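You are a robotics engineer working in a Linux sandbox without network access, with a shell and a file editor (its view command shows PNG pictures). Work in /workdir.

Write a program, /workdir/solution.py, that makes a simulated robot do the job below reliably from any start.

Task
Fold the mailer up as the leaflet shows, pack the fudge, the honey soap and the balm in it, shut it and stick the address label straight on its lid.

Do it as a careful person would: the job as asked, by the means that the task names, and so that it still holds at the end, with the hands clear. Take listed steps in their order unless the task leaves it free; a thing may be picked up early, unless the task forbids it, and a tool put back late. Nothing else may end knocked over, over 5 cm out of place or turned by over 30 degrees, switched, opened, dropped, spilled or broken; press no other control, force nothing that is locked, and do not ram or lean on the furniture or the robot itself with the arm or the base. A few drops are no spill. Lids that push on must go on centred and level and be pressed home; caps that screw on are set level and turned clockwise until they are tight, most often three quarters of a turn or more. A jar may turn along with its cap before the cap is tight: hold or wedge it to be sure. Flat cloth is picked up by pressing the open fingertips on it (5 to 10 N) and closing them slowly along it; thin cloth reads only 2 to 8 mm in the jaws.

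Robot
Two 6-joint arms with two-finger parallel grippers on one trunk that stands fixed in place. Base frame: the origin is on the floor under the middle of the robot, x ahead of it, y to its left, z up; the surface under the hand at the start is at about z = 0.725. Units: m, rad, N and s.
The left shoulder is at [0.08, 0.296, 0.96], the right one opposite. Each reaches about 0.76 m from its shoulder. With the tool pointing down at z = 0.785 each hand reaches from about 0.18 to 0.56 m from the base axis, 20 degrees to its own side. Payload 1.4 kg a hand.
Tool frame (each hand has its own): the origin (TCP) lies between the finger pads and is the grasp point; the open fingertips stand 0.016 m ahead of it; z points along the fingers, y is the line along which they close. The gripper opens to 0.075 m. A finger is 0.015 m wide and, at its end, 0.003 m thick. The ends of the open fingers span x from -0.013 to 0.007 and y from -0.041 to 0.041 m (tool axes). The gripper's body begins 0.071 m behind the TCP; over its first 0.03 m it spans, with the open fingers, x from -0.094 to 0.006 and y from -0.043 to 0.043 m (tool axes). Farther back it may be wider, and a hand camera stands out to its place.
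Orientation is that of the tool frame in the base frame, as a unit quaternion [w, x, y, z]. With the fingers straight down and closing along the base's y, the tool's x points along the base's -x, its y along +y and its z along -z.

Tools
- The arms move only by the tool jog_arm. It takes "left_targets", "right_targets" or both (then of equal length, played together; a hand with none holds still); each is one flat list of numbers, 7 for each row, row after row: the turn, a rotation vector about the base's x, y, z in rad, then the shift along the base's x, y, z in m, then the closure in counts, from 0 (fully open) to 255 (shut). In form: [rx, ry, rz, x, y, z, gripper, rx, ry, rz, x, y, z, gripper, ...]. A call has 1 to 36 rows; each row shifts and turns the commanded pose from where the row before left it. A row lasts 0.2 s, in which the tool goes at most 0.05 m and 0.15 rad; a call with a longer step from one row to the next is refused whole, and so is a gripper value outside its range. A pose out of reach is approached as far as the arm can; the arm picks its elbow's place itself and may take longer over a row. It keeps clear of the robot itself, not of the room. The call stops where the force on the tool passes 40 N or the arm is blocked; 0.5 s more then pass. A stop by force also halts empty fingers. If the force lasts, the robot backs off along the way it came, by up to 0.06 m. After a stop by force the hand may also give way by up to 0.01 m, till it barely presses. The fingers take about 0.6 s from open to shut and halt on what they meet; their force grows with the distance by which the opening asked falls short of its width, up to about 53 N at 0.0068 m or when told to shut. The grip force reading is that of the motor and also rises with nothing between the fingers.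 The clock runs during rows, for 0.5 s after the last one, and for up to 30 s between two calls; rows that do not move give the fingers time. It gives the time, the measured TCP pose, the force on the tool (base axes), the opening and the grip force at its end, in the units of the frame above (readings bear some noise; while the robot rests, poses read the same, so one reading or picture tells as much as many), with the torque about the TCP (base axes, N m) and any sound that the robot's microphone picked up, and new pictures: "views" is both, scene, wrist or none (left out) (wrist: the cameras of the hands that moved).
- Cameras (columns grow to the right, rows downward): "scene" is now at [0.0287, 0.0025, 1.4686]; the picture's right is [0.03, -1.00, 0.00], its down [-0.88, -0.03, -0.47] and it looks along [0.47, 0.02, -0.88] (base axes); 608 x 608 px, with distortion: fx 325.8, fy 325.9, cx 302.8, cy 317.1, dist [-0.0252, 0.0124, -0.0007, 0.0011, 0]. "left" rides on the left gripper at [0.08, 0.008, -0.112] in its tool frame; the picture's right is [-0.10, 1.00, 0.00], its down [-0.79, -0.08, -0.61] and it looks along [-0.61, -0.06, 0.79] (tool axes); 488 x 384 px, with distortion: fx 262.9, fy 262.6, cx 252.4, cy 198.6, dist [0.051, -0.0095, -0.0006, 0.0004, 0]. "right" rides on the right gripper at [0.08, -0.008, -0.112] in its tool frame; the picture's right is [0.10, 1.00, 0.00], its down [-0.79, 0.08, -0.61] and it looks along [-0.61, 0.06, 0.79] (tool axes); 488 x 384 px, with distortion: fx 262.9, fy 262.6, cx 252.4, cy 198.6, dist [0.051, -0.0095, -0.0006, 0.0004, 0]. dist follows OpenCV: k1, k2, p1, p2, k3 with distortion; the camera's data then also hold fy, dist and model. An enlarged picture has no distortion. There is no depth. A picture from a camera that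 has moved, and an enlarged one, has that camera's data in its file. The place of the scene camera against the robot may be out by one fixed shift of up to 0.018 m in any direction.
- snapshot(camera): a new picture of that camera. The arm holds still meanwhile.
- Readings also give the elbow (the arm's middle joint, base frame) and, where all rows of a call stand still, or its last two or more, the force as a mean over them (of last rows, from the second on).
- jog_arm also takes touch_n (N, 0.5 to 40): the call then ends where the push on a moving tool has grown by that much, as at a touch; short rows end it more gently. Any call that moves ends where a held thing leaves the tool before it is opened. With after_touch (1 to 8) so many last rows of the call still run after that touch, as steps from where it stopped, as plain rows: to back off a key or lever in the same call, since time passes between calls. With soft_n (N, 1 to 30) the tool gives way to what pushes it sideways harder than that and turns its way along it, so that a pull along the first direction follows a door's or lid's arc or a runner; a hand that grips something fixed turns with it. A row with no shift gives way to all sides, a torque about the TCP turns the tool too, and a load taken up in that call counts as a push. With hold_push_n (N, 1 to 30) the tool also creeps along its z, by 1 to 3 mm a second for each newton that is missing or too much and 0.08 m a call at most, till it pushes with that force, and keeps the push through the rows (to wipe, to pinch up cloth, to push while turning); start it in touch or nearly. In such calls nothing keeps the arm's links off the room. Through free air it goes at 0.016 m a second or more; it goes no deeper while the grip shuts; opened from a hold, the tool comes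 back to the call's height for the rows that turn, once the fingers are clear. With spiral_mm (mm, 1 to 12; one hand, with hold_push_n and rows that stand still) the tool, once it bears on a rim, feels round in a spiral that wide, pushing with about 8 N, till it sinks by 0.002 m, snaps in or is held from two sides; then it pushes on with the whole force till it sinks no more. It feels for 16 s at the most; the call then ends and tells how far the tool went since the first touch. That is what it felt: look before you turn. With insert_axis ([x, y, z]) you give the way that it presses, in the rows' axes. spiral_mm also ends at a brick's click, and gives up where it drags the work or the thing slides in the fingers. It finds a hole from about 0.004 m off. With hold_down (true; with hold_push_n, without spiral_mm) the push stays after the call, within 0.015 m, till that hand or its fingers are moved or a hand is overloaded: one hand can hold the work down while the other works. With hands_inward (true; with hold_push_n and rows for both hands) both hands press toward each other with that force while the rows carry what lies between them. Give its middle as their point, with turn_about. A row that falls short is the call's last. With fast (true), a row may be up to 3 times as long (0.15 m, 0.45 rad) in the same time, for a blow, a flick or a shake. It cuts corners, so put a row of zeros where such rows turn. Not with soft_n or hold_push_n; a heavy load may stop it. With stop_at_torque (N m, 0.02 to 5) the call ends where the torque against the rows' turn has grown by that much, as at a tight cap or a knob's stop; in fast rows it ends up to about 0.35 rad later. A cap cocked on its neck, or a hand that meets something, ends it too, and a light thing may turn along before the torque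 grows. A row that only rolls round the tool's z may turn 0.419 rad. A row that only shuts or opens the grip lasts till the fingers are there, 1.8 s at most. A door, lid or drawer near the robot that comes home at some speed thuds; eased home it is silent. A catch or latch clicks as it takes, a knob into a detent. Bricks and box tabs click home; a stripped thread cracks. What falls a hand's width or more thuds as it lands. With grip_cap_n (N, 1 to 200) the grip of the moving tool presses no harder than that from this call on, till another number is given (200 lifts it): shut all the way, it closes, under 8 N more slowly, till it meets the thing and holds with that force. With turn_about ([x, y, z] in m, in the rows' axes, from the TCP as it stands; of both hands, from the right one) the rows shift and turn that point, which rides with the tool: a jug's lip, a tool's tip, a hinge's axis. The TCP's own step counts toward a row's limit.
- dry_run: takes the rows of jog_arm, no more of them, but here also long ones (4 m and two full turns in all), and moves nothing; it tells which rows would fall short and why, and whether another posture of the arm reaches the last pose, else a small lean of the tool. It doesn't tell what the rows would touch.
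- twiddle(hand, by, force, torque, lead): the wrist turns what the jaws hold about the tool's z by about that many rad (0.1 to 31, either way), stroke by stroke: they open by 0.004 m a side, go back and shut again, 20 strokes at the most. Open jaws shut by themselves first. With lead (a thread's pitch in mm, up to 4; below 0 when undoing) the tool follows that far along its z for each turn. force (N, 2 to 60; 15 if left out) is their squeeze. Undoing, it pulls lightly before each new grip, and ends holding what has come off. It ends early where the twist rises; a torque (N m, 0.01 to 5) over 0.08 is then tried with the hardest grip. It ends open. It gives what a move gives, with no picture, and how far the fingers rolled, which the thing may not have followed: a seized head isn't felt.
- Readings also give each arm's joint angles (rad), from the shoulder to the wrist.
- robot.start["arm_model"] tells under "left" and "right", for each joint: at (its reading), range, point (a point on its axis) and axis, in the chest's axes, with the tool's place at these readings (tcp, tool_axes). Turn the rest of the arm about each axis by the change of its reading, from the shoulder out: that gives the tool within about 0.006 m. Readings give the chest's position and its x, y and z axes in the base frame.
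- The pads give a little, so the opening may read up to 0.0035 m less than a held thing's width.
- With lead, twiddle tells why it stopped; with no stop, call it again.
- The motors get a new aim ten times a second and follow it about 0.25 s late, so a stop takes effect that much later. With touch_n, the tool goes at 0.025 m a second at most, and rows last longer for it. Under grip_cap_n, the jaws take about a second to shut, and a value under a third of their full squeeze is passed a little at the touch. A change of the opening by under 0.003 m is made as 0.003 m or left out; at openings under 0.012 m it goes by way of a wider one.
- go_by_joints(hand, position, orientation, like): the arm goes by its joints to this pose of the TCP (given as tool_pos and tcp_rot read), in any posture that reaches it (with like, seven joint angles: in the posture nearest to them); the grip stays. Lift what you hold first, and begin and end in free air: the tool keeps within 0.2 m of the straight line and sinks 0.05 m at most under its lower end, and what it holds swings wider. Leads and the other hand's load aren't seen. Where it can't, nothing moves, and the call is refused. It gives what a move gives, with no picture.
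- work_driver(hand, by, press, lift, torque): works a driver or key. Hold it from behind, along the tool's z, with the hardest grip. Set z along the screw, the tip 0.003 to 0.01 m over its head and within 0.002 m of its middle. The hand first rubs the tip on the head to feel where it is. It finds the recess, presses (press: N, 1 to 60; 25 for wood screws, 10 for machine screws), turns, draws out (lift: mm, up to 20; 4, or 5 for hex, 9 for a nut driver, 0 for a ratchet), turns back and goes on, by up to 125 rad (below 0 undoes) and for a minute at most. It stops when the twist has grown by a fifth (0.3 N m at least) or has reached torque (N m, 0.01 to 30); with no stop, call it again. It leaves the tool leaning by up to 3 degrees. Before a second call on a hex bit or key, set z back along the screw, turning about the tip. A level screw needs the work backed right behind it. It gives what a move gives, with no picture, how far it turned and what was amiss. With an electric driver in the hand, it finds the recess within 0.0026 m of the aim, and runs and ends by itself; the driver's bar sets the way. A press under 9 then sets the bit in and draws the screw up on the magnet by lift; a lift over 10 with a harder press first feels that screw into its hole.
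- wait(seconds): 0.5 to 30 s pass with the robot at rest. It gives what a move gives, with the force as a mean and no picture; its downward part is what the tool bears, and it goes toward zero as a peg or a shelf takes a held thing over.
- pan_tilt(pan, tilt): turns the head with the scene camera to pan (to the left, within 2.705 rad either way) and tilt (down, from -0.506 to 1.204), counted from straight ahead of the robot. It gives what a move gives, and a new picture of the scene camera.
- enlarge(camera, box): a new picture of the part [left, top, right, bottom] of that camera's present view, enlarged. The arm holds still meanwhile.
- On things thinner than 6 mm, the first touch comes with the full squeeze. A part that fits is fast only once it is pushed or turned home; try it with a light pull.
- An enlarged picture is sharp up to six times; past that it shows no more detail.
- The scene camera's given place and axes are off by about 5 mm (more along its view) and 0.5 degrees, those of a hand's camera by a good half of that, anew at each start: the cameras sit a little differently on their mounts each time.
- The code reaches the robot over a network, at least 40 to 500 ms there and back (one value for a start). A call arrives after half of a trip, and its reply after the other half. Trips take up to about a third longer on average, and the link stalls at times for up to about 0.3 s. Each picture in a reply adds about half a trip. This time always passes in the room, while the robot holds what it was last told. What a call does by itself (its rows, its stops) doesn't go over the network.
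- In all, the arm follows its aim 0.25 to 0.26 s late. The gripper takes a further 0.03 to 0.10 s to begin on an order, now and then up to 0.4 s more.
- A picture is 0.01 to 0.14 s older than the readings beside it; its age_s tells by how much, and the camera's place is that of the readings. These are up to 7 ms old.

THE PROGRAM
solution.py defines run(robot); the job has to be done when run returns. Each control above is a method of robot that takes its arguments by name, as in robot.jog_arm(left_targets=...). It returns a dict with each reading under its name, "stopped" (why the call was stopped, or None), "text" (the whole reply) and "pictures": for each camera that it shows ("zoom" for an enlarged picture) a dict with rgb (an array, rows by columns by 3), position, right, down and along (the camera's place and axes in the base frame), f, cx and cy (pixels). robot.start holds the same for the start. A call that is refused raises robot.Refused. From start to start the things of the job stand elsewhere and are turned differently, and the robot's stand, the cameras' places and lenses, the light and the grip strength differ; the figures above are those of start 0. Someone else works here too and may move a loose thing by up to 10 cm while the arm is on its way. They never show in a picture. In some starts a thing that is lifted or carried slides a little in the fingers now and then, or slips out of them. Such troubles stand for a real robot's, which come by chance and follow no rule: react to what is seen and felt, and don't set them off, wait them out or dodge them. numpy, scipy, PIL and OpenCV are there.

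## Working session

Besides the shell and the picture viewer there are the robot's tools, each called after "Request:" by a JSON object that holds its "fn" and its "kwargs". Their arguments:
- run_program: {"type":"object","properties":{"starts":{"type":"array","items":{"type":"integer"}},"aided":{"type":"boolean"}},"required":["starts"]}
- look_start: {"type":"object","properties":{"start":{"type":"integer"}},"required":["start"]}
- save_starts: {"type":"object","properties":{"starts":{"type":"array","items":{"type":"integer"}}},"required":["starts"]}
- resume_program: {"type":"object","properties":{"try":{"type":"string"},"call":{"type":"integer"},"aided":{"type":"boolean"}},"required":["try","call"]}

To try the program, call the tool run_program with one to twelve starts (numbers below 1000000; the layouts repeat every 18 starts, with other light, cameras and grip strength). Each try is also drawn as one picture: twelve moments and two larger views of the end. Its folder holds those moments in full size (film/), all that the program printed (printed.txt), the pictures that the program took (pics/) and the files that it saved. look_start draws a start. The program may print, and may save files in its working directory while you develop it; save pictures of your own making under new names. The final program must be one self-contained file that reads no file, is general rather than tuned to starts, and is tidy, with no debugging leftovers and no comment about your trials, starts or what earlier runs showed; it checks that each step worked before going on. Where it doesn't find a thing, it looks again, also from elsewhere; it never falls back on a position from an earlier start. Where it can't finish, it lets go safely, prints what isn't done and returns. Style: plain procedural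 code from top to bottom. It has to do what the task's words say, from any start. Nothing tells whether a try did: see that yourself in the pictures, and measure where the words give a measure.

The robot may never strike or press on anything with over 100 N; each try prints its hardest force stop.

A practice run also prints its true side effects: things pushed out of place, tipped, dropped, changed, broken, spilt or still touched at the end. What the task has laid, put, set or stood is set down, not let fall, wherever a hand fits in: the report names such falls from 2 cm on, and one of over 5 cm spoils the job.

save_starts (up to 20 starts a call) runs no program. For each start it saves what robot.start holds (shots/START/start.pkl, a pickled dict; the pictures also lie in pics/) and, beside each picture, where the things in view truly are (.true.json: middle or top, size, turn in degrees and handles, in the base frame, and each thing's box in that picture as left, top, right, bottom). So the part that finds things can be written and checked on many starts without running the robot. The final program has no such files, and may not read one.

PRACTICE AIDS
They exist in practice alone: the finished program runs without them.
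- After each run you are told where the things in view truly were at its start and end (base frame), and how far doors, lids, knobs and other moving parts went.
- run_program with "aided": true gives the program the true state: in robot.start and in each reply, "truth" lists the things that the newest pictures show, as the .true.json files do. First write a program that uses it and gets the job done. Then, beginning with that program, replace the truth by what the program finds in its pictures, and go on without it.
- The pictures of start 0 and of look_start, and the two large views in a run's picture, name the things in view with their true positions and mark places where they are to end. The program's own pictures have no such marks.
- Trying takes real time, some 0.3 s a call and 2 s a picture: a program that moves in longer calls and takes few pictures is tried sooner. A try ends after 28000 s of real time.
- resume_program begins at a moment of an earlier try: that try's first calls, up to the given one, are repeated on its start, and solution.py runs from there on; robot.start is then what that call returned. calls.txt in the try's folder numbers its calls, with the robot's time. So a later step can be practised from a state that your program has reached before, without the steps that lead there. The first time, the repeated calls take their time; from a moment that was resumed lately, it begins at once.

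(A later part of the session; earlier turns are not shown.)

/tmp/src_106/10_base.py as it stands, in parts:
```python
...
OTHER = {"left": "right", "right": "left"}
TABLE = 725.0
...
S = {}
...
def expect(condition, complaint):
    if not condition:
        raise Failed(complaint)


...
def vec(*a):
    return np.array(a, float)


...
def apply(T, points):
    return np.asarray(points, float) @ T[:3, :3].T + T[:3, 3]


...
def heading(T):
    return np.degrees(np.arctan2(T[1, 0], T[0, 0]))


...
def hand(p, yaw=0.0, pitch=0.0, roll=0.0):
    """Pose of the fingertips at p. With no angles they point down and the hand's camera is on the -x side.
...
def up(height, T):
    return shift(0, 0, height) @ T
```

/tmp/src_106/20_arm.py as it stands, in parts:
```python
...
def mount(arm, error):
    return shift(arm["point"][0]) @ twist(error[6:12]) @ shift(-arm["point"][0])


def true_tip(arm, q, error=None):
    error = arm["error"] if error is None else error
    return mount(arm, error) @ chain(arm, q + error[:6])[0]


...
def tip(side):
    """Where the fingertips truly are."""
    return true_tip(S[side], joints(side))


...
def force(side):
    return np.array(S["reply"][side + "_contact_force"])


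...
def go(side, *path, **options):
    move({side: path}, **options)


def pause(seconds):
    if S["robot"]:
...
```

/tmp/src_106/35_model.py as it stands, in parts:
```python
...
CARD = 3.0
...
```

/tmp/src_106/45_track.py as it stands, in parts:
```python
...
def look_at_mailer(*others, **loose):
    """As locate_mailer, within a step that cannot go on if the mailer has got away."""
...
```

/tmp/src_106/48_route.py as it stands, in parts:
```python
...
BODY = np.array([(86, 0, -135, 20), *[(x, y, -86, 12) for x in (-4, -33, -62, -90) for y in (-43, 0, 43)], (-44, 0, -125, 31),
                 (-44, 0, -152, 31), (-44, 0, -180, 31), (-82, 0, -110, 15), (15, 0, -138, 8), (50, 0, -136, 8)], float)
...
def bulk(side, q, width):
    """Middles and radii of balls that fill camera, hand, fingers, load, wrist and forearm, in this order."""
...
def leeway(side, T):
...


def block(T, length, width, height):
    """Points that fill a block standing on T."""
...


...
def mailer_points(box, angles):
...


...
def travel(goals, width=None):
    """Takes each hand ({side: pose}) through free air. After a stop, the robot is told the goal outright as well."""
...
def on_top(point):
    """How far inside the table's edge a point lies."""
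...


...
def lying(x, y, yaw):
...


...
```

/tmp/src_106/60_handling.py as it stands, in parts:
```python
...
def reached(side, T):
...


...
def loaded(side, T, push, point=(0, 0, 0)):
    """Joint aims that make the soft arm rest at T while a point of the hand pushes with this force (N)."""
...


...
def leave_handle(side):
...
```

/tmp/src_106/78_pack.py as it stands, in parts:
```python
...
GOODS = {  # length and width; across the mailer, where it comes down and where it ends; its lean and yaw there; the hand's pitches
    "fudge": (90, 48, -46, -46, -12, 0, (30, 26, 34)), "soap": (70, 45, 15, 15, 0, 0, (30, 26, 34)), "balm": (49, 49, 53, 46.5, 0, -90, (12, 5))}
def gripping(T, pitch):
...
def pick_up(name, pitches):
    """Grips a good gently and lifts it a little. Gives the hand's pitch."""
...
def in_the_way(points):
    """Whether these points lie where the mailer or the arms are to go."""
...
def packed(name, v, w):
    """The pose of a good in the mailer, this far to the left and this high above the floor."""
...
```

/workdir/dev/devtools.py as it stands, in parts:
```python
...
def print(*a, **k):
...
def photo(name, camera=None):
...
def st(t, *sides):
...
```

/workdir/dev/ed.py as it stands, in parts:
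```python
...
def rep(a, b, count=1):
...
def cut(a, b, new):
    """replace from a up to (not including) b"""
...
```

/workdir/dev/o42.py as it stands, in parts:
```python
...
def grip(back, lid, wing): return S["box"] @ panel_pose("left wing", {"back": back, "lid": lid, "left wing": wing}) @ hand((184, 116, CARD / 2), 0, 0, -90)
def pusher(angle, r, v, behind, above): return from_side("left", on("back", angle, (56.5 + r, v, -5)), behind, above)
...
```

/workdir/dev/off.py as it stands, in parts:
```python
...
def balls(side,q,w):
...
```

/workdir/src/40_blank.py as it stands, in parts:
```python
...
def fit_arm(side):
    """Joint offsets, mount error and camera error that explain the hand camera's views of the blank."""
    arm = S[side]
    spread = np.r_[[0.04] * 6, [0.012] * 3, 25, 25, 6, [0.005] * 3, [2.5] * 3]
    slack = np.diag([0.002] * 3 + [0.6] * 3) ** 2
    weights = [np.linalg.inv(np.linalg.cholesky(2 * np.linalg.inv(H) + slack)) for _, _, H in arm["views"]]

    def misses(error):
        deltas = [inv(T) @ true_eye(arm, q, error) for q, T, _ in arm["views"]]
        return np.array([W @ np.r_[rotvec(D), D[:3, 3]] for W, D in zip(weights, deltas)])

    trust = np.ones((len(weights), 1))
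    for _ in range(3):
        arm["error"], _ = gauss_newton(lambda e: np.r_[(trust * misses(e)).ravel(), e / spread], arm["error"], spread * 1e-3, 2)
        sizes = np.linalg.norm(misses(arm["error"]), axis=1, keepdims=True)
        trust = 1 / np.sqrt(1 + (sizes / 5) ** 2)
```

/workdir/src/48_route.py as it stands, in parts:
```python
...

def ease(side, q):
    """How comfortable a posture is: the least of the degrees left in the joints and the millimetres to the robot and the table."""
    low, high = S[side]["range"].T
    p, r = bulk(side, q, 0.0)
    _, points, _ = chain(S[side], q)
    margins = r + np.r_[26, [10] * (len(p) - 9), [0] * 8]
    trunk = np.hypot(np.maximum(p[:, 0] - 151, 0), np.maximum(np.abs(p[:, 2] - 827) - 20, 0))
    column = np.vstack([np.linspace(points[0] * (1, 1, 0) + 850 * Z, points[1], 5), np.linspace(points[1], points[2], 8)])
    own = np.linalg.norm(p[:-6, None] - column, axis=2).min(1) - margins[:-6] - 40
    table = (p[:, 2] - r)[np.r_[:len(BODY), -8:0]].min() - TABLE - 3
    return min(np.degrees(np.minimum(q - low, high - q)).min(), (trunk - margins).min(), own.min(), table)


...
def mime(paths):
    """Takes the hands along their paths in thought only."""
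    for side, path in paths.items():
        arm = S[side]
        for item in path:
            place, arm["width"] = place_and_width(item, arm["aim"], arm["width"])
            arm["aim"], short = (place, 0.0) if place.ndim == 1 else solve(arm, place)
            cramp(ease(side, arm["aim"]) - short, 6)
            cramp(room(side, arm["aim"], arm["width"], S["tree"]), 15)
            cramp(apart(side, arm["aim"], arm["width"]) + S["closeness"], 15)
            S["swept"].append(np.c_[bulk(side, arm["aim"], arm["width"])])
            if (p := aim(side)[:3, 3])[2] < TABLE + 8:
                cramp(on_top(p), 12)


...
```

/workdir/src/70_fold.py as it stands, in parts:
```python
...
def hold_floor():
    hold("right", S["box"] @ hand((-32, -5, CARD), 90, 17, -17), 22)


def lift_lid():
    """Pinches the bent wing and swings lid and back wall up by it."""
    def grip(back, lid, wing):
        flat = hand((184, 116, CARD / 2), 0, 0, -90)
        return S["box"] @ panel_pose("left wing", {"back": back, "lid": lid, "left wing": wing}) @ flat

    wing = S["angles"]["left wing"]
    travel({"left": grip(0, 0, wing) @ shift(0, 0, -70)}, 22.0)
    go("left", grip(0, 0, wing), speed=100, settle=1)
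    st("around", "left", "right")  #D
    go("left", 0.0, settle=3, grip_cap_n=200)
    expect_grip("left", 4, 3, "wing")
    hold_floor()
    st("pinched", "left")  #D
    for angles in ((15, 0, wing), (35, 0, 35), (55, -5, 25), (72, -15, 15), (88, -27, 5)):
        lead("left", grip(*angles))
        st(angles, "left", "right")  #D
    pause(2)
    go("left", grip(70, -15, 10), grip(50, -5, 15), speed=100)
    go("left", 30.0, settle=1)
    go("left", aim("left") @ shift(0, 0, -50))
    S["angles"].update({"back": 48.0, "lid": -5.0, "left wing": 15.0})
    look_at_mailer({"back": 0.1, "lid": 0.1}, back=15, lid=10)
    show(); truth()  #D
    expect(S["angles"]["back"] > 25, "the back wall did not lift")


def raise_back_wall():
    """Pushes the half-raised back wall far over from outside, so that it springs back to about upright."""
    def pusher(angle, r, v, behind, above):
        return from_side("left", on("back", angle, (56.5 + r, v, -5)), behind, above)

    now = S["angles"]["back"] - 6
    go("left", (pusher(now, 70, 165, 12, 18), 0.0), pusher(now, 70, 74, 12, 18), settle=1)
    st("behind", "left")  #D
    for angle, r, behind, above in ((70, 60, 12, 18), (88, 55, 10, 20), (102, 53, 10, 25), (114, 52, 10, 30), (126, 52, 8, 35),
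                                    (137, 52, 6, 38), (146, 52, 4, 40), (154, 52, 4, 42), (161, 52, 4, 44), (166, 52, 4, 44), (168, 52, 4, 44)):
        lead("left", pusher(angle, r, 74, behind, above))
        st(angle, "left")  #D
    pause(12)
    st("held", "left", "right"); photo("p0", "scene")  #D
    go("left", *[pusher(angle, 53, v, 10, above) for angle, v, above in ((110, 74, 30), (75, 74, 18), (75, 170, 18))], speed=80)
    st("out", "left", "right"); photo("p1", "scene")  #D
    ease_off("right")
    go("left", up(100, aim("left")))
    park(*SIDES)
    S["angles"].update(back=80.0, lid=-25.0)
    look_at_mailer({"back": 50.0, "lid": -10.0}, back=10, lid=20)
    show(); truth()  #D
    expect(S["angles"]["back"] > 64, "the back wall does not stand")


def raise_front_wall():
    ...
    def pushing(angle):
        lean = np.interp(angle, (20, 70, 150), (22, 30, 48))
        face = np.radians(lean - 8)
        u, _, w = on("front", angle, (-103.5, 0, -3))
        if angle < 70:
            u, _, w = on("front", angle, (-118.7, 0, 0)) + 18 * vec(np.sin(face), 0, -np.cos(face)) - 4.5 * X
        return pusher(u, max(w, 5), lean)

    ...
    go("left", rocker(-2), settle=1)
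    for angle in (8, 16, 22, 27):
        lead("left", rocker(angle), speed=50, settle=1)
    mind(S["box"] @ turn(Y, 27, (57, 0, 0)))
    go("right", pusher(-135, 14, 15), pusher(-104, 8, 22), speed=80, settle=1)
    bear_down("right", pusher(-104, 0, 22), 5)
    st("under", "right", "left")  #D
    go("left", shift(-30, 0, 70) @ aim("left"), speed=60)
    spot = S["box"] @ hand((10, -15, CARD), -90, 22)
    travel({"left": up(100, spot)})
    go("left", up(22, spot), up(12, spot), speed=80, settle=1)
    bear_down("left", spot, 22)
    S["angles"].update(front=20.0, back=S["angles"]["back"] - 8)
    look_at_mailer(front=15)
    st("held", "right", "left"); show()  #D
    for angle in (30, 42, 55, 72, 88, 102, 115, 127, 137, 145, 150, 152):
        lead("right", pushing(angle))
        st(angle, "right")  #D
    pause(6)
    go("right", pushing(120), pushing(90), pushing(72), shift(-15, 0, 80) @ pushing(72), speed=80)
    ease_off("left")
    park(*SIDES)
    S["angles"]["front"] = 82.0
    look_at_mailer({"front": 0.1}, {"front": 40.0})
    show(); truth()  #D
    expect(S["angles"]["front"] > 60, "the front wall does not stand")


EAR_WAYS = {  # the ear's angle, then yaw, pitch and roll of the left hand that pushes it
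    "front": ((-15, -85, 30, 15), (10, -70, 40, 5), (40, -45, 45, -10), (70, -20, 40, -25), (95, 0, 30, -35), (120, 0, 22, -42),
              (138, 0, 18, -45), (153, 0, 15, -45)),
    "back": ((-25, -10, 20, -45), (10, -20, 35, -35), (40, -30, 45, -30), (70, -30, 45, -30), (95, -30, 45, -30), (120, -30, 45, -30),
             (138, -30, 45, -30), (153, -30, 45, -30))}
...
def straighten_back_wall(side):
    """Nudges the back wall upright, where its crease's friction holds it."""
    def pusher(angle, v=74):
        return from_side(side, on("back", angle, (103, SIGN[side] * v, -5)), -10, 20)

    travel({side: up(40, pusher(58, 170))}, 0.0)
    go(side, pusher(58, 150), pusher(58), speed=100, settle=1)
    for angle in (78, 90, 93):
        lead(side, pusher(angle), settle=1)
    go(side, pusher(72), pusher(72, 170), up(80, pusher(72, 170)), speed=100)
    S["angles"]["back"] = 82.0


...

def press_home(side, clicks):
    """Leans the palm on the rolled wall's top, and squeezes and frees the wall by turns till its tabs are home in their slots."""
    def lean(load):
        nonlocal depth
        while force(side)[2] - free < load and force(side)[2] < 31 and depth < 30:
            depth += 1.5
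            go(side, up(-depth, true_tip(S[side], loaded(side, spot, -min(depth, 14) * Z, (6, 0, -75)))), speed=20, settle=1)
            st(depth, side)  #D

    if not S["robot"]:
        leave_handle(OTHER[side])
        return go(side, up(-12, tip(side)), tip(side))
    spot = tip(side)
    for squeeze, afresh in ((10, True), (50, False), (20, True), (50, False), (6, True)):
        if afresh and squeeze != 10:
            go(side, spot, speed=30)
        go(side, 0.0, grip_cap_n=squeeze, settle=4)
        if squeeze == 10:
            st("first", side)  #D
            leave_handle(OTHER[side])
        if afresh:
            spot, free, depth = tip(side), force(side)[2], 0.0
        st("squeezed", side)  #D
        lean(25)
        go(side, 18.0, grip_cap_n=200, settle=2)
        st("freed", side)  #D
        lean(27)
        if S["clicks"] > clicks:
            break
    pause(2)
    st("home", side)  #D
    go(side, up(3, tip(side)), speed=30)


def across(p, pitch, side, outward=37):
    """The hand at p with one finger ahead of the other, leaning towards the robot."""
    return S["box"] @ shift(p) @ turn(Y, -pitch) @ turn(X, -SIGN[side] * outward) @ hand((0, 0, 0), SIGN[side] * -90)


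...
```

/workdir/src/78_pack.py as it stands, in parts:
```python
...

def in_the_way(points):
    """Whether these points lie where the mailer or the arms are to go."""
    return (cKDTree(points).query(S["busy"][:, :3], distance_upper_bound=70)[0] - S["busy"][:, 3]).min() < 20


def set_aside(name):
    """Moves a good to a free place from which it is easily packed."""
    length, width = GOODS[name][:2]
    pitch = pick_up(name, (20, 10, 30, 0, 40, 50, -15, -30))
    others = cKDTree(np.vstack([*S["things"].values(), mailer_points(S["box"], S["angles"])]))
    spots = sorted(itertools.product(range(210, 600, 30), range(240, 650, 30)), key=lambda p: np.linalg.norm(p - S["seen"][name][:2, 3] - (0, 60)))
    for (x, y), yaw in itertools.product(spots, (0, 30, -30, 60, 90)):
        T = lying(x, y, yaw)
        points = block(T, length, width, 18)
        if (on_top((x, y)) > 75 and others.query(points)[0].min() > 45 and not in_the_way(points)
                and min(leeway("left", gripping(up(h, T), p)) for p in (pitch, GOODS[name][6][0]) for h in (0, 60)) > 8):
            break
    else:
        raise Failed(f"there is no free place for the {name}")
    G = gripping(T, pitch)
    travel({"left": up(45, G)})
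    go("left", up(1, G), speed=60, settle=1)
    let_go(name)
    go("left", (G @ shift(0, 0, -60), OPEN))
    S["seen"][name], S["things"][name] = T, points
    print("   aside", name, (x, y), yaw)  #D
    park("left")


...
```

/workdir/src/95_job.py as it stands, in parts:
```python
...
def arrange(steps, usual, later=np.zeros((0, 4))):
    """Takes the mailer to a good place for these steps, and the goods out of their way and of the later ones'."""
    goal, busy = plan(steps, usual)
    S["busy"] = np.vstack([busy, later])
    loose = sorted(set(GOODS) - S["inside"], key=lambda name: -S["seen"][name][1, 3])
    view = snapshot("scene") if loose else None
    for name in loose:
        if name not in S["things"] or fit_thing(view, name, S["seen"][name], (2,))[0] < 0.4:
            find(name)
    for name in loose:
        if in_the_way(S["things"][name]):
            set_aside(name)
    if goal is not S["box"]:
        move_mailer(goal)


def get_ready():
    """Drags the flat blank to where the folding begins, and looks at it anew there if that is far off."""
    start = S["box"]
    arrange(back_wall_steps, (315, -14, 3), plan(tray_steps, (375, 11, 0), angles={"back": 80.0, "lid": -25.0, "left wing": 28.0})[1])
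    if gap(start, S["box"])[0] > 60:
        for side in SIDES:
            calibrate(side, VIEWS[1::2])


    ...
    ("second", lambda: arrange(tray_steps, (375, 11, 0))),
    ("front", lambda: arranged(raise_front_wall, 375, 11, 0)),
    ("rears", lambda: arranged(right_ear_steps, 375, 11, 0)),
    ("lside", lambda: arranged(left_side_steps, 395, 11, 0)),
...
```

```bash
cd /workdir/dev && python - <<'E'
from ed import *
rep("""; photo("p0", "scene")  #D""","""  #D""")
rep("""    st("out", "left", "right"); photo("p1", "scene")  #D
""","""    st("out", "left", "right")  #D
""")
rep("hand((-32, -5, CARD), 90, 17, -17), 22)","hand((-32, -5, CARD), 82, 28, -19), 22)")
rep("(72, -15, 15), (88, -27, 5)):","(72, -15, 18), (88, -27, 14)):")
rep("""grip(70, -15, 10), grip(50, -5, 15), speed=100)""","""grip(70, -15, 15), grip(50, -5, 18), speed=100)""")
rep("""    go("left", (pusher(now, 70, 165, 12, 18), 0.0), pusher(now, 70, 74, 12, 18), settle=1)
""","""    travel({"left": pusher(now, 70, 152, 6, 22)}, 0.0)
    go("left", pusher(now, 70, 74, 12, 18), settle=1)
""")
rep("""((110, 74, 30), (75, 74, 18), (75, 170, 18))]""","""((130, 74, 36), (110, 74, 30), (78, 74, 22), (70, 160, 26))]""")
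rep("""    S["angles"].update(back=80.0, lid=-25.0)
""","""    S["angles"].update({"back": 86.0, "lid": -28.0, "left back ear": -25.0, "right back ear": -25.0})
""")
rep("""S["angles"]["back"] > 64, "the back""","""S["angles"]["back"] > 72, "the back""")
rep("""    S["angles"]["front"] = 82.0
    look_at_mailer({"front": 0.1}""","""    S["angles"].update({"front": 82.0, "left front ear": -14.0, "right front ear": -14.0})
    look_at_mailer({"front": 0.1}""")
rep("""    "back": ((-25, -10, 20, -45), (10,""","""    "back": ((-38, -10, 20, -45), (10,""")
rep("""    "front": ((-15, -85, 30, 15),""","""    "front": ((-22, -85, 30, 15),""")
rep("""    for angle in (78, 90, 93):""","""    for angle in (80, 90, 93):""")
rep("""    S["angles"]["back"] = 82.0""","""    S["angles"]["back"] = 87.0""")
rep("(20, 70, 150), (22, 30, 48))","(20, 70, 150), (22, 38, 56))")
rep("hand((10, -15, CARD), -90, 22)","hand((20, -15, CARD), -90, 22, -8)")
rep("137, 145, 150, 152):","137, 145, 150):")
rep("""angles={"back": 80.0, "lid": -25.0, "left wing": 28.0}""","""angles={"back": 86.0, "lid": -28.0, "left wing": 28.0}""")
rep("(375, 11, 0)","(385, 11, 0)",0)
rep("raise_front_wall, 375,","raise_front_wall, 385,")
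rep("right_ear_steps, 375,","right_ear_steps, 385,")
# ease with the true table distance
rep("""    table = (p[:, 2] - r)[np.r_[:len(BODY), -8:0]].min() - TABLE - 3
""","""    p, r = true_bulk(side, q, 0.0)
    table = (p[:, 2] - r)[np.r_[:len(BODY), -8:0]].min() - TABLE + 4
""")
rep("""def ease(side, q):""","""def true_bulk(side, q, width):
    arm = S[side]
    p, r = bulk(side, q + arm["error"][:6], width)
    return apply(mount(arm, arm["error"]), p), r


def ease(side, q):""")
rep("""    arm = S[side]
    p, r = bulk(side, q + arm["error"][:6], width)
    return (tree.query(apply(mount(arm, arm["error"]), p))[0] - r).min()""","""    p, r = true_bulk(side, q, width)
    return (tree.query(p)[0] - r).min()""")
rep("""np.c_[bulk(side, arm["aim"], arm["width"])]""","""np.c_[true_bulk(side, arm["aim"], arm["width"])]""")
cut("def press_home(side, clicks):","def across(",'''def press_home(side, clicks):
    """Leans the palm on the rolled wall's top, and squeezes and frees the wall by turns till its tabs are home in their slots."""
    def lean(load):
        for _ in range(12):
            if force(side)[2] > load or np.linalg.norm(force(side)) > 31:
                break
            go(side, S[side]["aim"] + step, speed=20, settle=1)
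            st("lean", side)  #D

    go(side, 0.0, grip_cap_n=10, settle=4)
    st("first", side)  #D
    leave_handle(OTHER[side])
    spot = tip(side)
    if not S["robot"]:
        return go(side, up(-12, spot), spot)
    step = reached(side, up(-1.5, true_tip(S[side], loaded(side, spot, -1.5 * Z, (6, 0, -75))))) - reached(side, spot)
    for squeeze in (None, 50, 20, 6):
        if squeeze:
            go(side, spot, speed=30)
            go(side, 0.0, grip_cap_n=squeeze, settle=4)
        st("squeezed", side)  #D
        lean(18)
        if S["clicks"] == clicks:
            lean(26)
        go(side, 18.0, grip_cap_n=200, settle=2)
        st("freed", side)  #D
        lean(22)
        if S["clicks"] > clicks:
            break
    pause(2)
    st("home", side)  #D
    go(side, up(3, tip(side)), speed=30)


''')
cut("def in_the_way(points):","    G = gripping(T, pitch)\n    travel({\"left\": up(45, G)})",'''def out_of_the_way(points):
    """How far these points lie from where the mailer and the arms are to go: now, and later."""
    tree = cKDTree(points)
    return [(tree.query(balls[:, :3], distance_upper_bound=70)[0] - balls[:, 3]).min(initial=np.inf) for balls in S["busy"]]


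def set_aside(name):
    """Moves a good to a free place from which it is easily packed."""
    def drawbacks(T):
        points = block(T, length, width, 18)
        lack = np.maximum(0, vec(45, 24, 24, 80) - [others.query(points)[0].min(), *out_of_the_way(points), on_top(T[:2, 3])])
        return np.linalg.norm(T[:2, 3] - S["seen"][name][:2, 3] - (0, 60)) + lack ** 2 @ (2, 4, 0.3, 1)

    length, width = GOODS[name][:2]
    pitch = pick_up(name, (20, 10, 30, 0, 40, 50, -15, -30))
    others = cKDTree(np.vstack([*S["things"].values(), mailer_points(S["box"], S["angles"])]))
    spots = [lying(*spot) for spot in itertools.product(range(210, 600, 30), range(240, 680, 30), (0, 45, -45, 90)) if on_top(spot) > 55]
    for T in sorted(spots, key=drawbacks):
        if min(leeway("left", gripping(up(h, T), p)) for p in (pitch, GOODS[name][6][0]) for h in (0, 60)) > 8:
            break
    points = block(T, length, width, 18)
    print("   drawbacks", round(drawbacks(T)), np.round(out_of_the_way(points)), round(others.query(points)[0].min()))  #D
    expect(others.query(points)[0].min() > 15 and drawbacks(T) < 4000, f"there is no free place for the {name}")
''')
rep("""    S["busy"] = np.vstack([busy, later])
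""","""    S["busy"] = busy, later
""")
rep("""        if in_the_way(S["things"][name]):""","""        if min(out_of_the_way(S["things"][name])) < 12:""")
E
cd .. && V='(None,2)' python dev/build.py a
```

```text
(no output)
```

Request:
{"fn": "run_program", "kwargs": {"starts": [3,5,9,10], "aided": true}}

```text
start 3: the program crashed; ended at 130 s after 68 calls; force stops 0; side effects: none; picture: runs/109_start3/film.png
truly, at the start (base frame, m): mailer middle [0.273, -0.121, 0.726], turned -97.0 degrees; fudge middle [0.429, 0.136, 0.734], turned -81.0 degrees; mailer inside top [0.277, -0.121, 0.728], turned -97.0 degrees; honey soap middle [0.207, 0.241, 0.734], turned 128.0 degrees; balm middle [0.36, 0.41, 0.734], turned 176.0 degrees; address label middle [0.34, -0.417, 0.8], turned -118.0 degrees; mailer back wall middle [0.36, -0.131, 0.726], turned to -0.0 degrees (shut 90.0, open 0.0); mailer lid middle [0.446, -0.141, 0.726], turned to -0.0 degrees (shut 90.0, open 0.0); mailer right back ear middle [0.345, -0.245, 0.726], turned to 0.0 degrees (shut 90.0, open 0.0); mailer left back ear middle [0.372, -0.017, 0.726], turned to 0.0 degrees (shut 90.0, open 0.0); mailer right lid wing middle [0.434, -0.246, 0.726], turned to 0.0 degrees (shut 90.0, open 0.0); mailer left lid wing middle [0.459, -0.037, 0.726], turned to 0.0 degrees (shut 90.0, open 0.0); mailer right outer wall middle [0.258, -0.245, 0.726], turned to -0.0 degrees (shut 90.0, open 0.0); mailer tuck flap middle [0.528, -0.151, 0.726], turned to -0.0 degrees (shut 90.0, open 0.0); mailer left outer wall middle [0.287, 0.003, 0.726], turned to -0.0 degrees (shut 90.0, open 0.0); mailer left inner wall middle [0.296, 0.072, 0.726], turned to 0.0 degrees (shut 90.0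, open 0.0)
truly, at the end (base frame, m): mailer middle [0.273, -0.121, 0.726], turned -97.0 degrees; fudge middle [0.429, 0.136, 0.734], turned -81.0 degrees; mailer inside top [0.277, -0.121, 0.728], turned -97.0 degrees; honey soap middle [0.296, 0.296, 0.734], turned -92.0 degrees; balm middle [0.36, 0.41, 0.734], turned 176.0 degrees; address label middle [0.34, -0.417, 0.8], turned -118.0 degrees; label feeder middle [0.376, -0.436, 0.762], turned -118.0 degrees; mailer left inner wall middle [0.296, 0.072, 0.726], turned to 0.0 degrees (shut 90.0, open 0.0); mailer left wall top middle [0.292, 0.038, 0.726], turned to 0.0 degrees (shut 90.0, open 0.0); mailer right inner wall middle [0.25, -0.313, 0.726], turned to 0.0 degrees (shut 90.0, open 0.0); mailer right wall top middle [0.254, -0.279, 0.726], turned to 0.0 degrees (shut 90.0, open 0.0); mailer left outer wall middle [0.287, 0.003, 0.726], turned to -0.0 degrees (shut 90.0, open 0.0); mailer left front ear middle [0.2, 0.004, 0.726], turned to -0.0 degrees (shut 90.0, open 0.0); mailer right outer wall middle [0.258, -0.245, 0.726], turned to -0.0 degrees (shut 90.0, open 0.0); mailer right back ear middle [0.345, -0.245, 0.726], turned to 0.0 degrees (shut 90.0, open 0.0); mailer left back ear middle [0.372, -0.017, 0.726], turned to 0.0 degrees (shut 90.0, open 0.0)
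truly, parts that move: mailer back wall turns from 90 (shut) to 0 (open) degrees: -0 at the start, -0 to -0 on the way, -0 at the end; mailer lid turns from 90 (shut) to 0 (open) degrees: -0 at the start, -0 to -0 on the way, -0 at the end; mailer right back ear turns from 90 (shut) to 0 (open) degrees: 0 at the start, 0 to 0 on the way, 0 at the end; mailer left back ear turns from 90 (shut) to 0 (open) degrees: 0 at the start, 0 to 0 on the way, 0 at the end; mailer right lid wing turns from 90 (shut) to 0 (open) degrees: 0 at the start, 0 to 0 on the way, 0 at the end; mailer left lid wing turns from 90 (shut) to 0 (open) degrees: 0 at the start, 0 to 0 on the way, 0 at the end; mailer right outer wall turns from 90 (shut) to 0 (open) degrees: -0 at the start, -0 to -0 on the way, -0 at the end; mailer tuck flap turns from 90 (shut) to 0 (open) degrees: -0 at the start, -0 to -0 on the way, -0 at the end
Traceback (most recent call last):
  File "solution.py", line 2169, in run
    drive(None, *(V or ()))
    ~~~~~^^^^^^^^^^^^^^^^^^
  File "solution.py", line 2158, in drive
    step(); break
    ~~~~^^
  File "solution.py", line 2009, in get_ready
    arrange(back_wall_steps, (315, -14, 3), plan(tray_steps, (385, 11, 0), angles={"back": 86.0, "lid": -28.0, "left wing": 28.0})[1])
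    ~~~~~~~^^^^^^^^^^^^^^^^^^^^^^^^^^^^^^^^^^^^^^^^^^^^^^^^^^^^^^^^^^^^^^^^^^^^^^^^^^^^^^^^^^^^^^^^^^^^^^^^^^^^^^^^^^^^^^^^^^^^^^^^^^^
  File "solution.py", line 2001, in arrange
    set_aside(name)
    ~~~~~~~~~^^^^^^
  File "solution.py", line 1687, in set_aside
    print("   aside", name, (x, y), yaw)  #D
                             ^
NameError: name 'x' is not defined. Did you mean: 'X'?

start 5: the program crashed; ended at 98 s after 66 calls; force stops 0; side effects: none; picture: runs/109_start5/film.png
truly, at the start (base frame, m): mailer middle [0.306, -0.028, 0.726], turned -120.0 degrees; fudge middle [0.445, 0.267, 0.734], turned 16.0 degrees; mailer inside top [0.309, -0.03, 0.728], turned -120.0 degrees; honey soap middle [0.288, 0.272, 0.734], turned 141.0 degrees; balm middle [0.5, 0.152, 0.734], turned 79.0 degrees; address label middle [0.359, -0.339, 0.8], turned -110.0 degrees; mailer back wall middle [0.382, -0.072, 0.726], turned to -0.0 degrees (shut 90.0, open 0.0); mailer right back ear middle [0.323, -0.171, 0.726], turned to 0.0 degrees (shut 90.0, open 0.0); mailer right outer wall middle [0.243, -0.137, 0.726], turned to -0.0 degrees (shut 90.0, open 0.0); mailer front wall middle [0.23, 0.016, 0.726], turned to 0.0 degrees (shut 90.0, open 0.0); mailer lid middle [0.457, -0.116, 0.726], turned to -0.0 degrees (shut 90.0, open 0.0); mailer right wall top middle [0.226, -0.167, 0.726], turned to 0.0 degrees (shut 90.0, open 0.0); mailer left back ear middle [0.438, 0.028, 0.726], turned to 0.0 degrees (shut 90.0, open 0.0); mailer right front ear middle [0.173, -0.084, 0.726], turned to -0.0 degrees (shut 90.0, open 0.0); mailer right lid wing middle [0.404, -0.207, 0.726], turned to 0.0 degrees (shut 90.0, open 0.0); mailer left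 outer wall middle [0.368, 0.08, 0.726], turned to -0.0 degrees (shut 90.0, open 0.0)
truly, at the end (base frame, m): mailer middle [0.306, -0.028, 0.726], turned -120.0 degrees; fudge middle [0.445, 0.267, 0.734], turned 16.0 degrees; mailer inside top [0.309, -0.03, 0.728], turned -120.0 degrees; honey soap middle [0.277, 0.325, 0.734], turned -91.0 degrees; balm middle [0.5, 0.152, 0.734], turned 79.0 degrees; address label middle [0.359, -0.339, 0.8], turned -110.0 degrees; mailer left front ear middle [0.288, 0.115, 0.726], turned to -0.0 degrees (shut 90.0, open 0.0); mailer left inner wall middle [0.403, 0.14, 0.726], turned to 0.0 degrees (shut 90.0, open 0.0); mailer left wall top middle [0.386, 0.11, 0.726], turned to 0.0 degrees (shut 90.0, open 0.0); mailer left outer wall middle [0.368, 0.08, 0.726], turned to -0.0 degrees (shut 90.0, open 0.0); label feeder middle [0.397, -0.353, 0.762], turned -110.0 degrees; mailer front wall middle [0.23, 0.016, 0.726], turned to 0.0 degrees (shut 90.0, open 0.0); mailer left back ear middle [0.438, 0.028, 0.726], turned to 0.0 degrees (shut 90.0, open 0.0); mailer right inner wall middle [0.209, -0.196, 0.726], turned to 0.0 degrees (shut 90.0, open 0.0); mailer right lid wing middle [0.404, -0.207, 0.726], turned to 0.0 degrees (shut 90.0, open 0.0); mailer right back ear middle [0.323, -0.171, 0.726], turned to 0.0 degrees (shut 90.0, open 0.0)
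truly, parts that move: mailer back wall turns from 90 (shut) to 0 (open) degrees: -0 at the start, -0 to -0 on the way, -0 at the end; mailer right back ear turns from 90 (shut) to 0 (open) degrees: 0 at the start, 0 to 0 on the way, 0 at the end; mailer right outer wall turns from 90 (shut) to 0 (open) degrees: -0 at the start, -0 to -0 on the way, -0 at the end; mailer front wall turns from 90 (shut) to 0 (open) degrees: 0 at the start, 0 to 0 on the way, 0 at the end; mailer lid turns from 90 (shut) to 0 (open) degrees: -0 at the start, -0 to -0 on the way, -0 at the end; mailer right wall top turns from 90 (shut) to 0 (open) degrees: 0 at the start, 0 to 0 on the way, 0 at the end; mailer left back ear turns from 90 (shut) to 0 (open) degrees: 0 at the start, 0 to 0 on the way, 0 at the end; mailer right front ear turns from 90 (shut) to 0 (open) degrees: -0 at the start, -0 to -0 on the way, -0 at the end
Traceback (most recent call last):
  File "solution.py", line 2169, in run
    drive(None, *(V or ()))
    ~~~~~^^^^^^^^^^^^^^^^^^
  File "solution.py", line 2158, in drive
    step(); break
    ~~~~^^
  File "solution.py", line 2009, in get_ready
    arrange(back_wall_steps, (315, -14, 3), plan(tray_steps, (385, 11, 0), angles={"back": 86.0, "lid": -28.0, "left wing": 28.0})[1])
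    ~~~~~~~^^^^^^^^^^^^^^^^^^^^^^^^^^^^^^^^^^^^^^^^^^^^^^^^^^^^^^^^^^^^^^^^^^^^^^^^^^^^^^^^^^^^^^^^^^^^^^^^^^^^^^^^^^^^^^^^^^^^^^^^^^^
  File "solution.py", line 2001, in arrange
    set_aside(name)
    ~~~~~~~~~^^^^^^
  File "solution.py", line 1687, in set_aside
    print("   aside", name, (x, y), yaw)  #D
                             ^
NameError: name 'x' is not defined. Did you mean: 'X'?

start 9: the program crashed; ended at 127 s after 68 calls; force stops 0; side effects: none; picture: runs/109_start9/film.png
truly, at the start (base frame, m): mailer middle [0.238, 0.126, 0.726], turned -107.0 degrees; fudge middle [0.485, 0.291, 0.734], turned -143.0 degrees; mailer inside top [0.242, 0.125, 0.728], turned -107.0 degrees; honey soap middle [0.392, 0.468, 0.734], turned -57.0 degrees; balm middle [0.295, 0.441, 0.734], turned 144.0 degrees; address label middle [0.39, -0.19, 0.8], turned -124.0 degrees; mailer right back ear middle [0.288, -0.009, 0.726], turned to 0.0 degrees (shut 90.0, open 0.0); mailer right outer wall middle [0.202, 0.007, 0.726], turned to -0.0 degrees (shut 90.0, open 0.0); mailer right wall top middle [0.192, -0.027, 0.726], turned to 0.0 degrees (shut 90.0, open 0.0); mailer right lid wing middle [0.375, -0.025, 0.726], turned to 0.0 degrees (shut 90.0, open 0.0); mailer right inner wall middle [0.182, -0.06, 0.726], turned to 0.0 degrees (shut 90.0, open 0.0); mailer back wall middle [0.322, 0.101, 0.726], turned to -0.0 degrees (shut 90.0, open 0.0); mailer left inner wall middle [0.294, 0.312, 0.726], turned to 0.0 degrees (shut 90.0, open 0.0); mailer lid middle [0.405, 0.076, 0.726], turned to -0.0 degrees (shut 90.0, open 0.0); mailer left wall top middle [0.284, 0.279, 0.726], turned to 0.0 degrees (shut 90.0, open 0.0); mailer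 front wall middle [0.154, 0.152, 0.726], turned to 0.0 degrees (shut 90.0, open 0.0)
truly, at the end (base frame, m): mailer middle [0.238, 0.126, 0.726], turned -107.0 degrees; fudge middle [0.525, 0.409, 0.734], turned -179.0 degrees; mailer inside top [0.242, 0.125, 0.728], turned -107.0 degrees; honey soap middle [0.392, 0.468, 0.734], turned -57.0 degrees; balm middle [0.295, 0.441, 0.734], turned 144.0 degrees; address label middle [0.39, -0.19, 0.8], turned -124.0 degrees; mailer left inner wall middle [0.294, 0.312, 0.726], turned to 0.0 degrees (shut 90.0, open 0.0); mailer left lid wing middle [0.436, 0.177, 0.726], turned to 0.0 degrees (shut 90.0, open 0.0); mailer left back ear middle [0.354, 0.212, 0.726], turned to 0.0 degrees (shut 90.0, open 0.0); mailer left wall top middle [0.284, 0.279, 0.726], turned to 0.0 degrees (shut 90.0, open 0.0); mailer left outer wall middle [0.274, 0.246, 0.726], turned to -0.0 degrees (shut 90.0, open 0.0); mailer lid middle [0.405, 0.076, 0.726], turned to -0.0 degrees (shut 90.0, open 0.0); mailer left front ear middle [0.188, 0.261, 0.726], turned to -0.0 degrees (shut 90.0, open 0.0); mailer back wall middle [0.322, 0.101, 0.726], turned to -0.0 degrees (shut 90.0, open 0.0); mailer tuck flap middle [0.484, 0.052, 0.726], turned to -0.0 degrees (shut 90.0, open 0.0); label feeder middle [0.423, -0.212, 0.762], turned -124.0 degrees
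truly, parts that move: mailer right back ear turns from 90 (shut) to 0 (open) degrees: 0 at the start, 0 to 0 on the way, 0 at the end; mailer right outer wall turns from 90 (shut) to 0 (open) degrees: -0 at the start, -0 to -0 on the way, -0 at the end; mailer right wall top turns from 90 (shut) to 0 (open) degrees: 0 at the start, 0 to 0 on the way, 0 at the end; mailer right lid wing turns from 90 (shut) to 0 (open) degrees: 0 at the start, 0 to 0 on the way, 0 at the end; mailer right inner wall turns from 90 (shut) to 0 (open) degrees: 0 at the start, 0 to 0 on the way, 0 at the end; mailer back wall turns from 90 (shut) to 0 (open) degrees: -0 at the start, -0 to -0 on the way, -0 at the end; mailer left inner wall turns from 90 (shut) to 0 (open) degrees: 0 at the start, 0 to 0 on the way, 0 at the end; mailer lid turns from 90 (shut) to 0 (open) degrees: -0 at the start, -0 to -0 on the way, -0 at the end
Traceback (most recent call last):
  File "solution.py", line 2169, in run
    drive(None, *(V or ()))
    ~~~~~^^^^^^^^^^^^^^^^^^
  File "solution.py", line 2158, in drive
    step(); break
    ~~~~^^
  File "solution.py", line 2009, in get_ready
    arrange(back_wall_steps, (315, -14, 3), plan(tray_steps, (385, 11, 0), angles={"back": 86.0, "lid": -28.0, "left wing": 28.0})[1])
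    ~~~~~~~^^^^^^^^^^^^^^^^^^^^^^^^^^^^^^^^^^^^^^^^^^^^^^^^^^^^^^^^^^^^^^^^^^^^^^^^^^^^^^^^^^^^^^^^^^^^^^^^^^^^^^^^^^^^^^^^^^^^^^^^^^^
  File "solution.py", line 2001, in arrange
    set_aside(name)
    ~~~~~~~~~^^^^^^
  File "solution.py", line 1687, in set_aside
    print("   aside", name, (x, y), yaw)  #D
                             ^
NameError: name 'x' is not defined. Did you mean: 'X'?

start 10: the program crashed; ended at 143 s after 66 calls; force stops 0; side effects: none; picture: runs/109_start10/film.png
truly, at the start (base frame, m): mailer middle [0.356, 0.037, 0.726], turned -87.0 degrees; fudge middle [0.516, 0.345, 0.734], turned 92.0 degrees; mailer inside top [0.36, 0.037, 0.728], turned -87.0 degrees; honey soap middle [0.426, 0.271, 0.734], turned 115.0 degrees; balm middle [0.246, 0.252, 0.734], turned 143.0 degrees; address label middle [0.521, -0.294, 0.8], turned -111.0 degrees; mailer right front ear middle [0.276, -0.082, 0.726], turned to -0.0 degrees (shut 90.0, open 0.0); mailer front wall middle [0.269, 0.033, 0.726], turned to 0.0 degrees (shut 90.0, open 0.0); mailer right outer wall middle [0.363, -0.088, 0.726], turned to -0.0 degrees (shut 90.0, open 0.0); mailer right wall top middle [0.365, -0.122, 0.726], turned to 0.0 degrees (shut 90.0, open 0.0); mailer right inner wall middle [0.366, -0.157, 0.726], turned to 0.0 degrees (shut 90.0, open 0.0); mailer left inner wall middle [0.346, 0.231, 0.726], turned to 0.0 degrees (shut 90.0, open 0.0); mailer left wall top middle [0.348, 0.197, 0.726], turned to 0.0 degrees (shut 90.0, open 0.0); mailer left outer wall middle [0.35, 0.162, 0.726], turned to -0.0 degrees (shut 90.0, open 0.0); mailer left front ear middle [0.264, 0.148, 0.726], turned to -0.0 degrees (shut 90.0,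 open 0.0); mailer right back ear middle [0.449, -0.073, 0.726], turned to 0.0 degrees (shut 90.0, open 0.0)
truly, at the end (base frame, m): mailer middle [0.356, 0.037, 0.726], turned -87.0 degrees; fudge middle [0.498, 0.394, 0.734], turned 0.0 degrees; mailer inside top [0.36, 0.037, 0.728], turned -87.0 degrees; honey soap middle [0.426, 0.271, 0.734], turned 115.0 degrees; balm middle [0.246, 0.252, 0.734], turned 143.0 degrees; address label middle [0.521, -0.294, 0.8], turned -111.0 degrees; mailer left inner wall middle [0.346, 0.231, 0.726], turned to 0.0 degrees (shut 90.0, open 0.0); mailer left wall top middle [0.348, 0.197, 0.726], turned to 0.0 degrees (shut 90.0, open 0.0); mailer left back ear middle [0.437, 0.157, 0.726], turned to 0.0 degrees (shut 90.0, open 0.0); mailer left lid wing middle [0.525, 0.152, 0.726], turned to 0.0 degrees (shut 90.0, open 0.0); mailer left outer wall middle [0.35, 0.162, 0.726], turned to -0.0 degrees (shut 90.0, open 0.0); mailer left front ear middle [0.264, 0.148, 0.726], turned to -0.0 degrees (shut 90.0, open 0.0); mailer lid middle [0.53, 0.046, 0.726], turned to -0.0 degrees (shut 90.0, open 0.0); mailer back wall middle [0.444, 0.042, 0.726], turned to -0.0 degrees (shut 90.0, open 0.0); mailer tuck flap middle [0.613, 0.051, 0.726], turned to -0.0 degrees (shut 90.0, open 0.0); label feeder middle [0.559, -0.309, 0.762], turned -111.0 degrees
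truly, parts that move: mailer right front ear turns from 90 (shut) to 0 (open) degrees: -0 at the start, -0 to -0 on the way, -0 at the end; mailer front wall turns from 90 (shut) to 0 (open) degrees: 0 at the start, 0 to 0 on the way, 0 at the end; mailer right outer wall turns from 90 (shut) to 0 (open) degrees: -0 at the start, -0 to -0 on the way, -0 at the end; mailer right wall top turns from 90 (shut) to 0 (open) degrees: 0 at the start, 0 to 0 on the way, 0 at the end; mailer right inner wall turns from 90 (shut) to 0 (open) degrees: 0 at the start, 0 to 0 on the way, 0 at the end; mailer left inner wall turns from 90 (shut) to 0 (open) degrees: 0 at the start, 0 to 0 on the way, 0 at the end; mailer left wall top turns from 90 (shut) to 0 (open) degrees: 0 at the start, 0 to 0 on the way, 0 at the end; mailer left outer wall turns from 90 (shut) to 0 (open) degrees: -0 at the start, -0 to -0 on the way, -0 at the end
Traceback (most recent call last):
  File "solution.py", line 2169, in run
    drive(None, *(V or ()))
    ~~~~~^^^^^^^^^^^^^^^^^^
  File "solution.py", line 2158, in drive
    step(); break
    ~~~~^^
  File "solution.py", line 2009, in get_ready
    arrange(back_wall_steps, (315, -14, 3), plan(tray_steps, (385, 11, 0), angles={"back": 86.0, "lid": -28.0, "left wing": 28.0})[1])
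    ~~~~~~~^^^^^^^^^^^^^^^^^^^^^^^^^^^^^^^^^^^^^^^^^^^^^^^^^^^^^^^^^^^^^^^^^^^^^^^^^^^^^^^^^^^^^^^^^^^^^^^^^^^^^^^^^^^^^^^^^^^^^^^^^^^
  File "solution.py", line 2001, in arrange
    set_aside(name)
    ~~~~~~~~~^^^^^^
  File "solution.py", line 1687, in set_aside
    print("   aside", name, (x, y), yaw)  #D
                             ^
NameError: name 'x' is not defined. Did you mean: 'X'?
```

```bash
cd /workdir/dev && python - <<'E'
from ed import *
rep("""print("   aside", name, (x, y), yaw)  #D""","""print("   aside", name, T[:2, 3], round(heading(T)))  #D""")
E
cat >> build.py <<'E'
import symtable, builtins
def undefined(src):
    top=symtable.symtable(src,'s','exec'); known={s.get_name() for s in top.get_symbols() if s.is_assigned() or s.is_imported() or s.is_namespace()}|set(dir(builtins))|{'STATE'}
    def walk(t):
        for s in t.get_symbols():
            if s.is_global() and s.is_referenced() and s.get_name() not in known: print('UNDEFINED',s.get_name(),'in',t.get_name())
        for c in t.get_children(): walk(c)
    walk(top)
undefined(src)
E
cd .. && V='(None,2)' python dev/build.py a; grep -hE "drawbacks|place" runs/109*/log.txt | cut -c1-150
```

```text
  place [397.  17.   0.] 16.3 staying 293.7 88 [(4, ['travel', 'go', 'move', 'mime'], 6, 1), (4, ['travel', 'go', 'move', 'mime'], 6, 1), (4, ['travel
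  place [319. -20.   3.] 7.9 staying 53.3 72 [(4, ['travel', 'go', 'move', 'mime'], 6, 1), (4, ['travel', 'go', 'move', 'mime'], 6, 1)]
   drawbacks 17 [inf inf] 66
  place [398.5   9.    0. ] 0.4 staying inf 72 []
  place [312.5 -16.    3. ] 1.2 staying 771.2 76 []
   drawbacks 83 [39. 27.] 55
  place [403.   27.2   0. ] 0.4 staying inf 80 []
  place [325.   -9.8   3. ] 0.5 staying inf 87 []
   drawbacks 9 [49. 30.] 94
  place [385.7  88.1   0. ] 707.9 staying inf 84 [(56, ['fold_ear', 'lead', 'move', 'mime'], 15, -14), (50, ['fold_ear', 'go', 'move', 'mime'], 15, -1
  place [291.7  63.1   3. ] 3.6 staying inf 76 [(1, ['raise_back_wall', 'lead', 'move', 'mime'], 6, 4), (0, ['raise_back_wall', 'lead', 'move', 'mime'
   drawbacks 80 [inf 20.] 56
```

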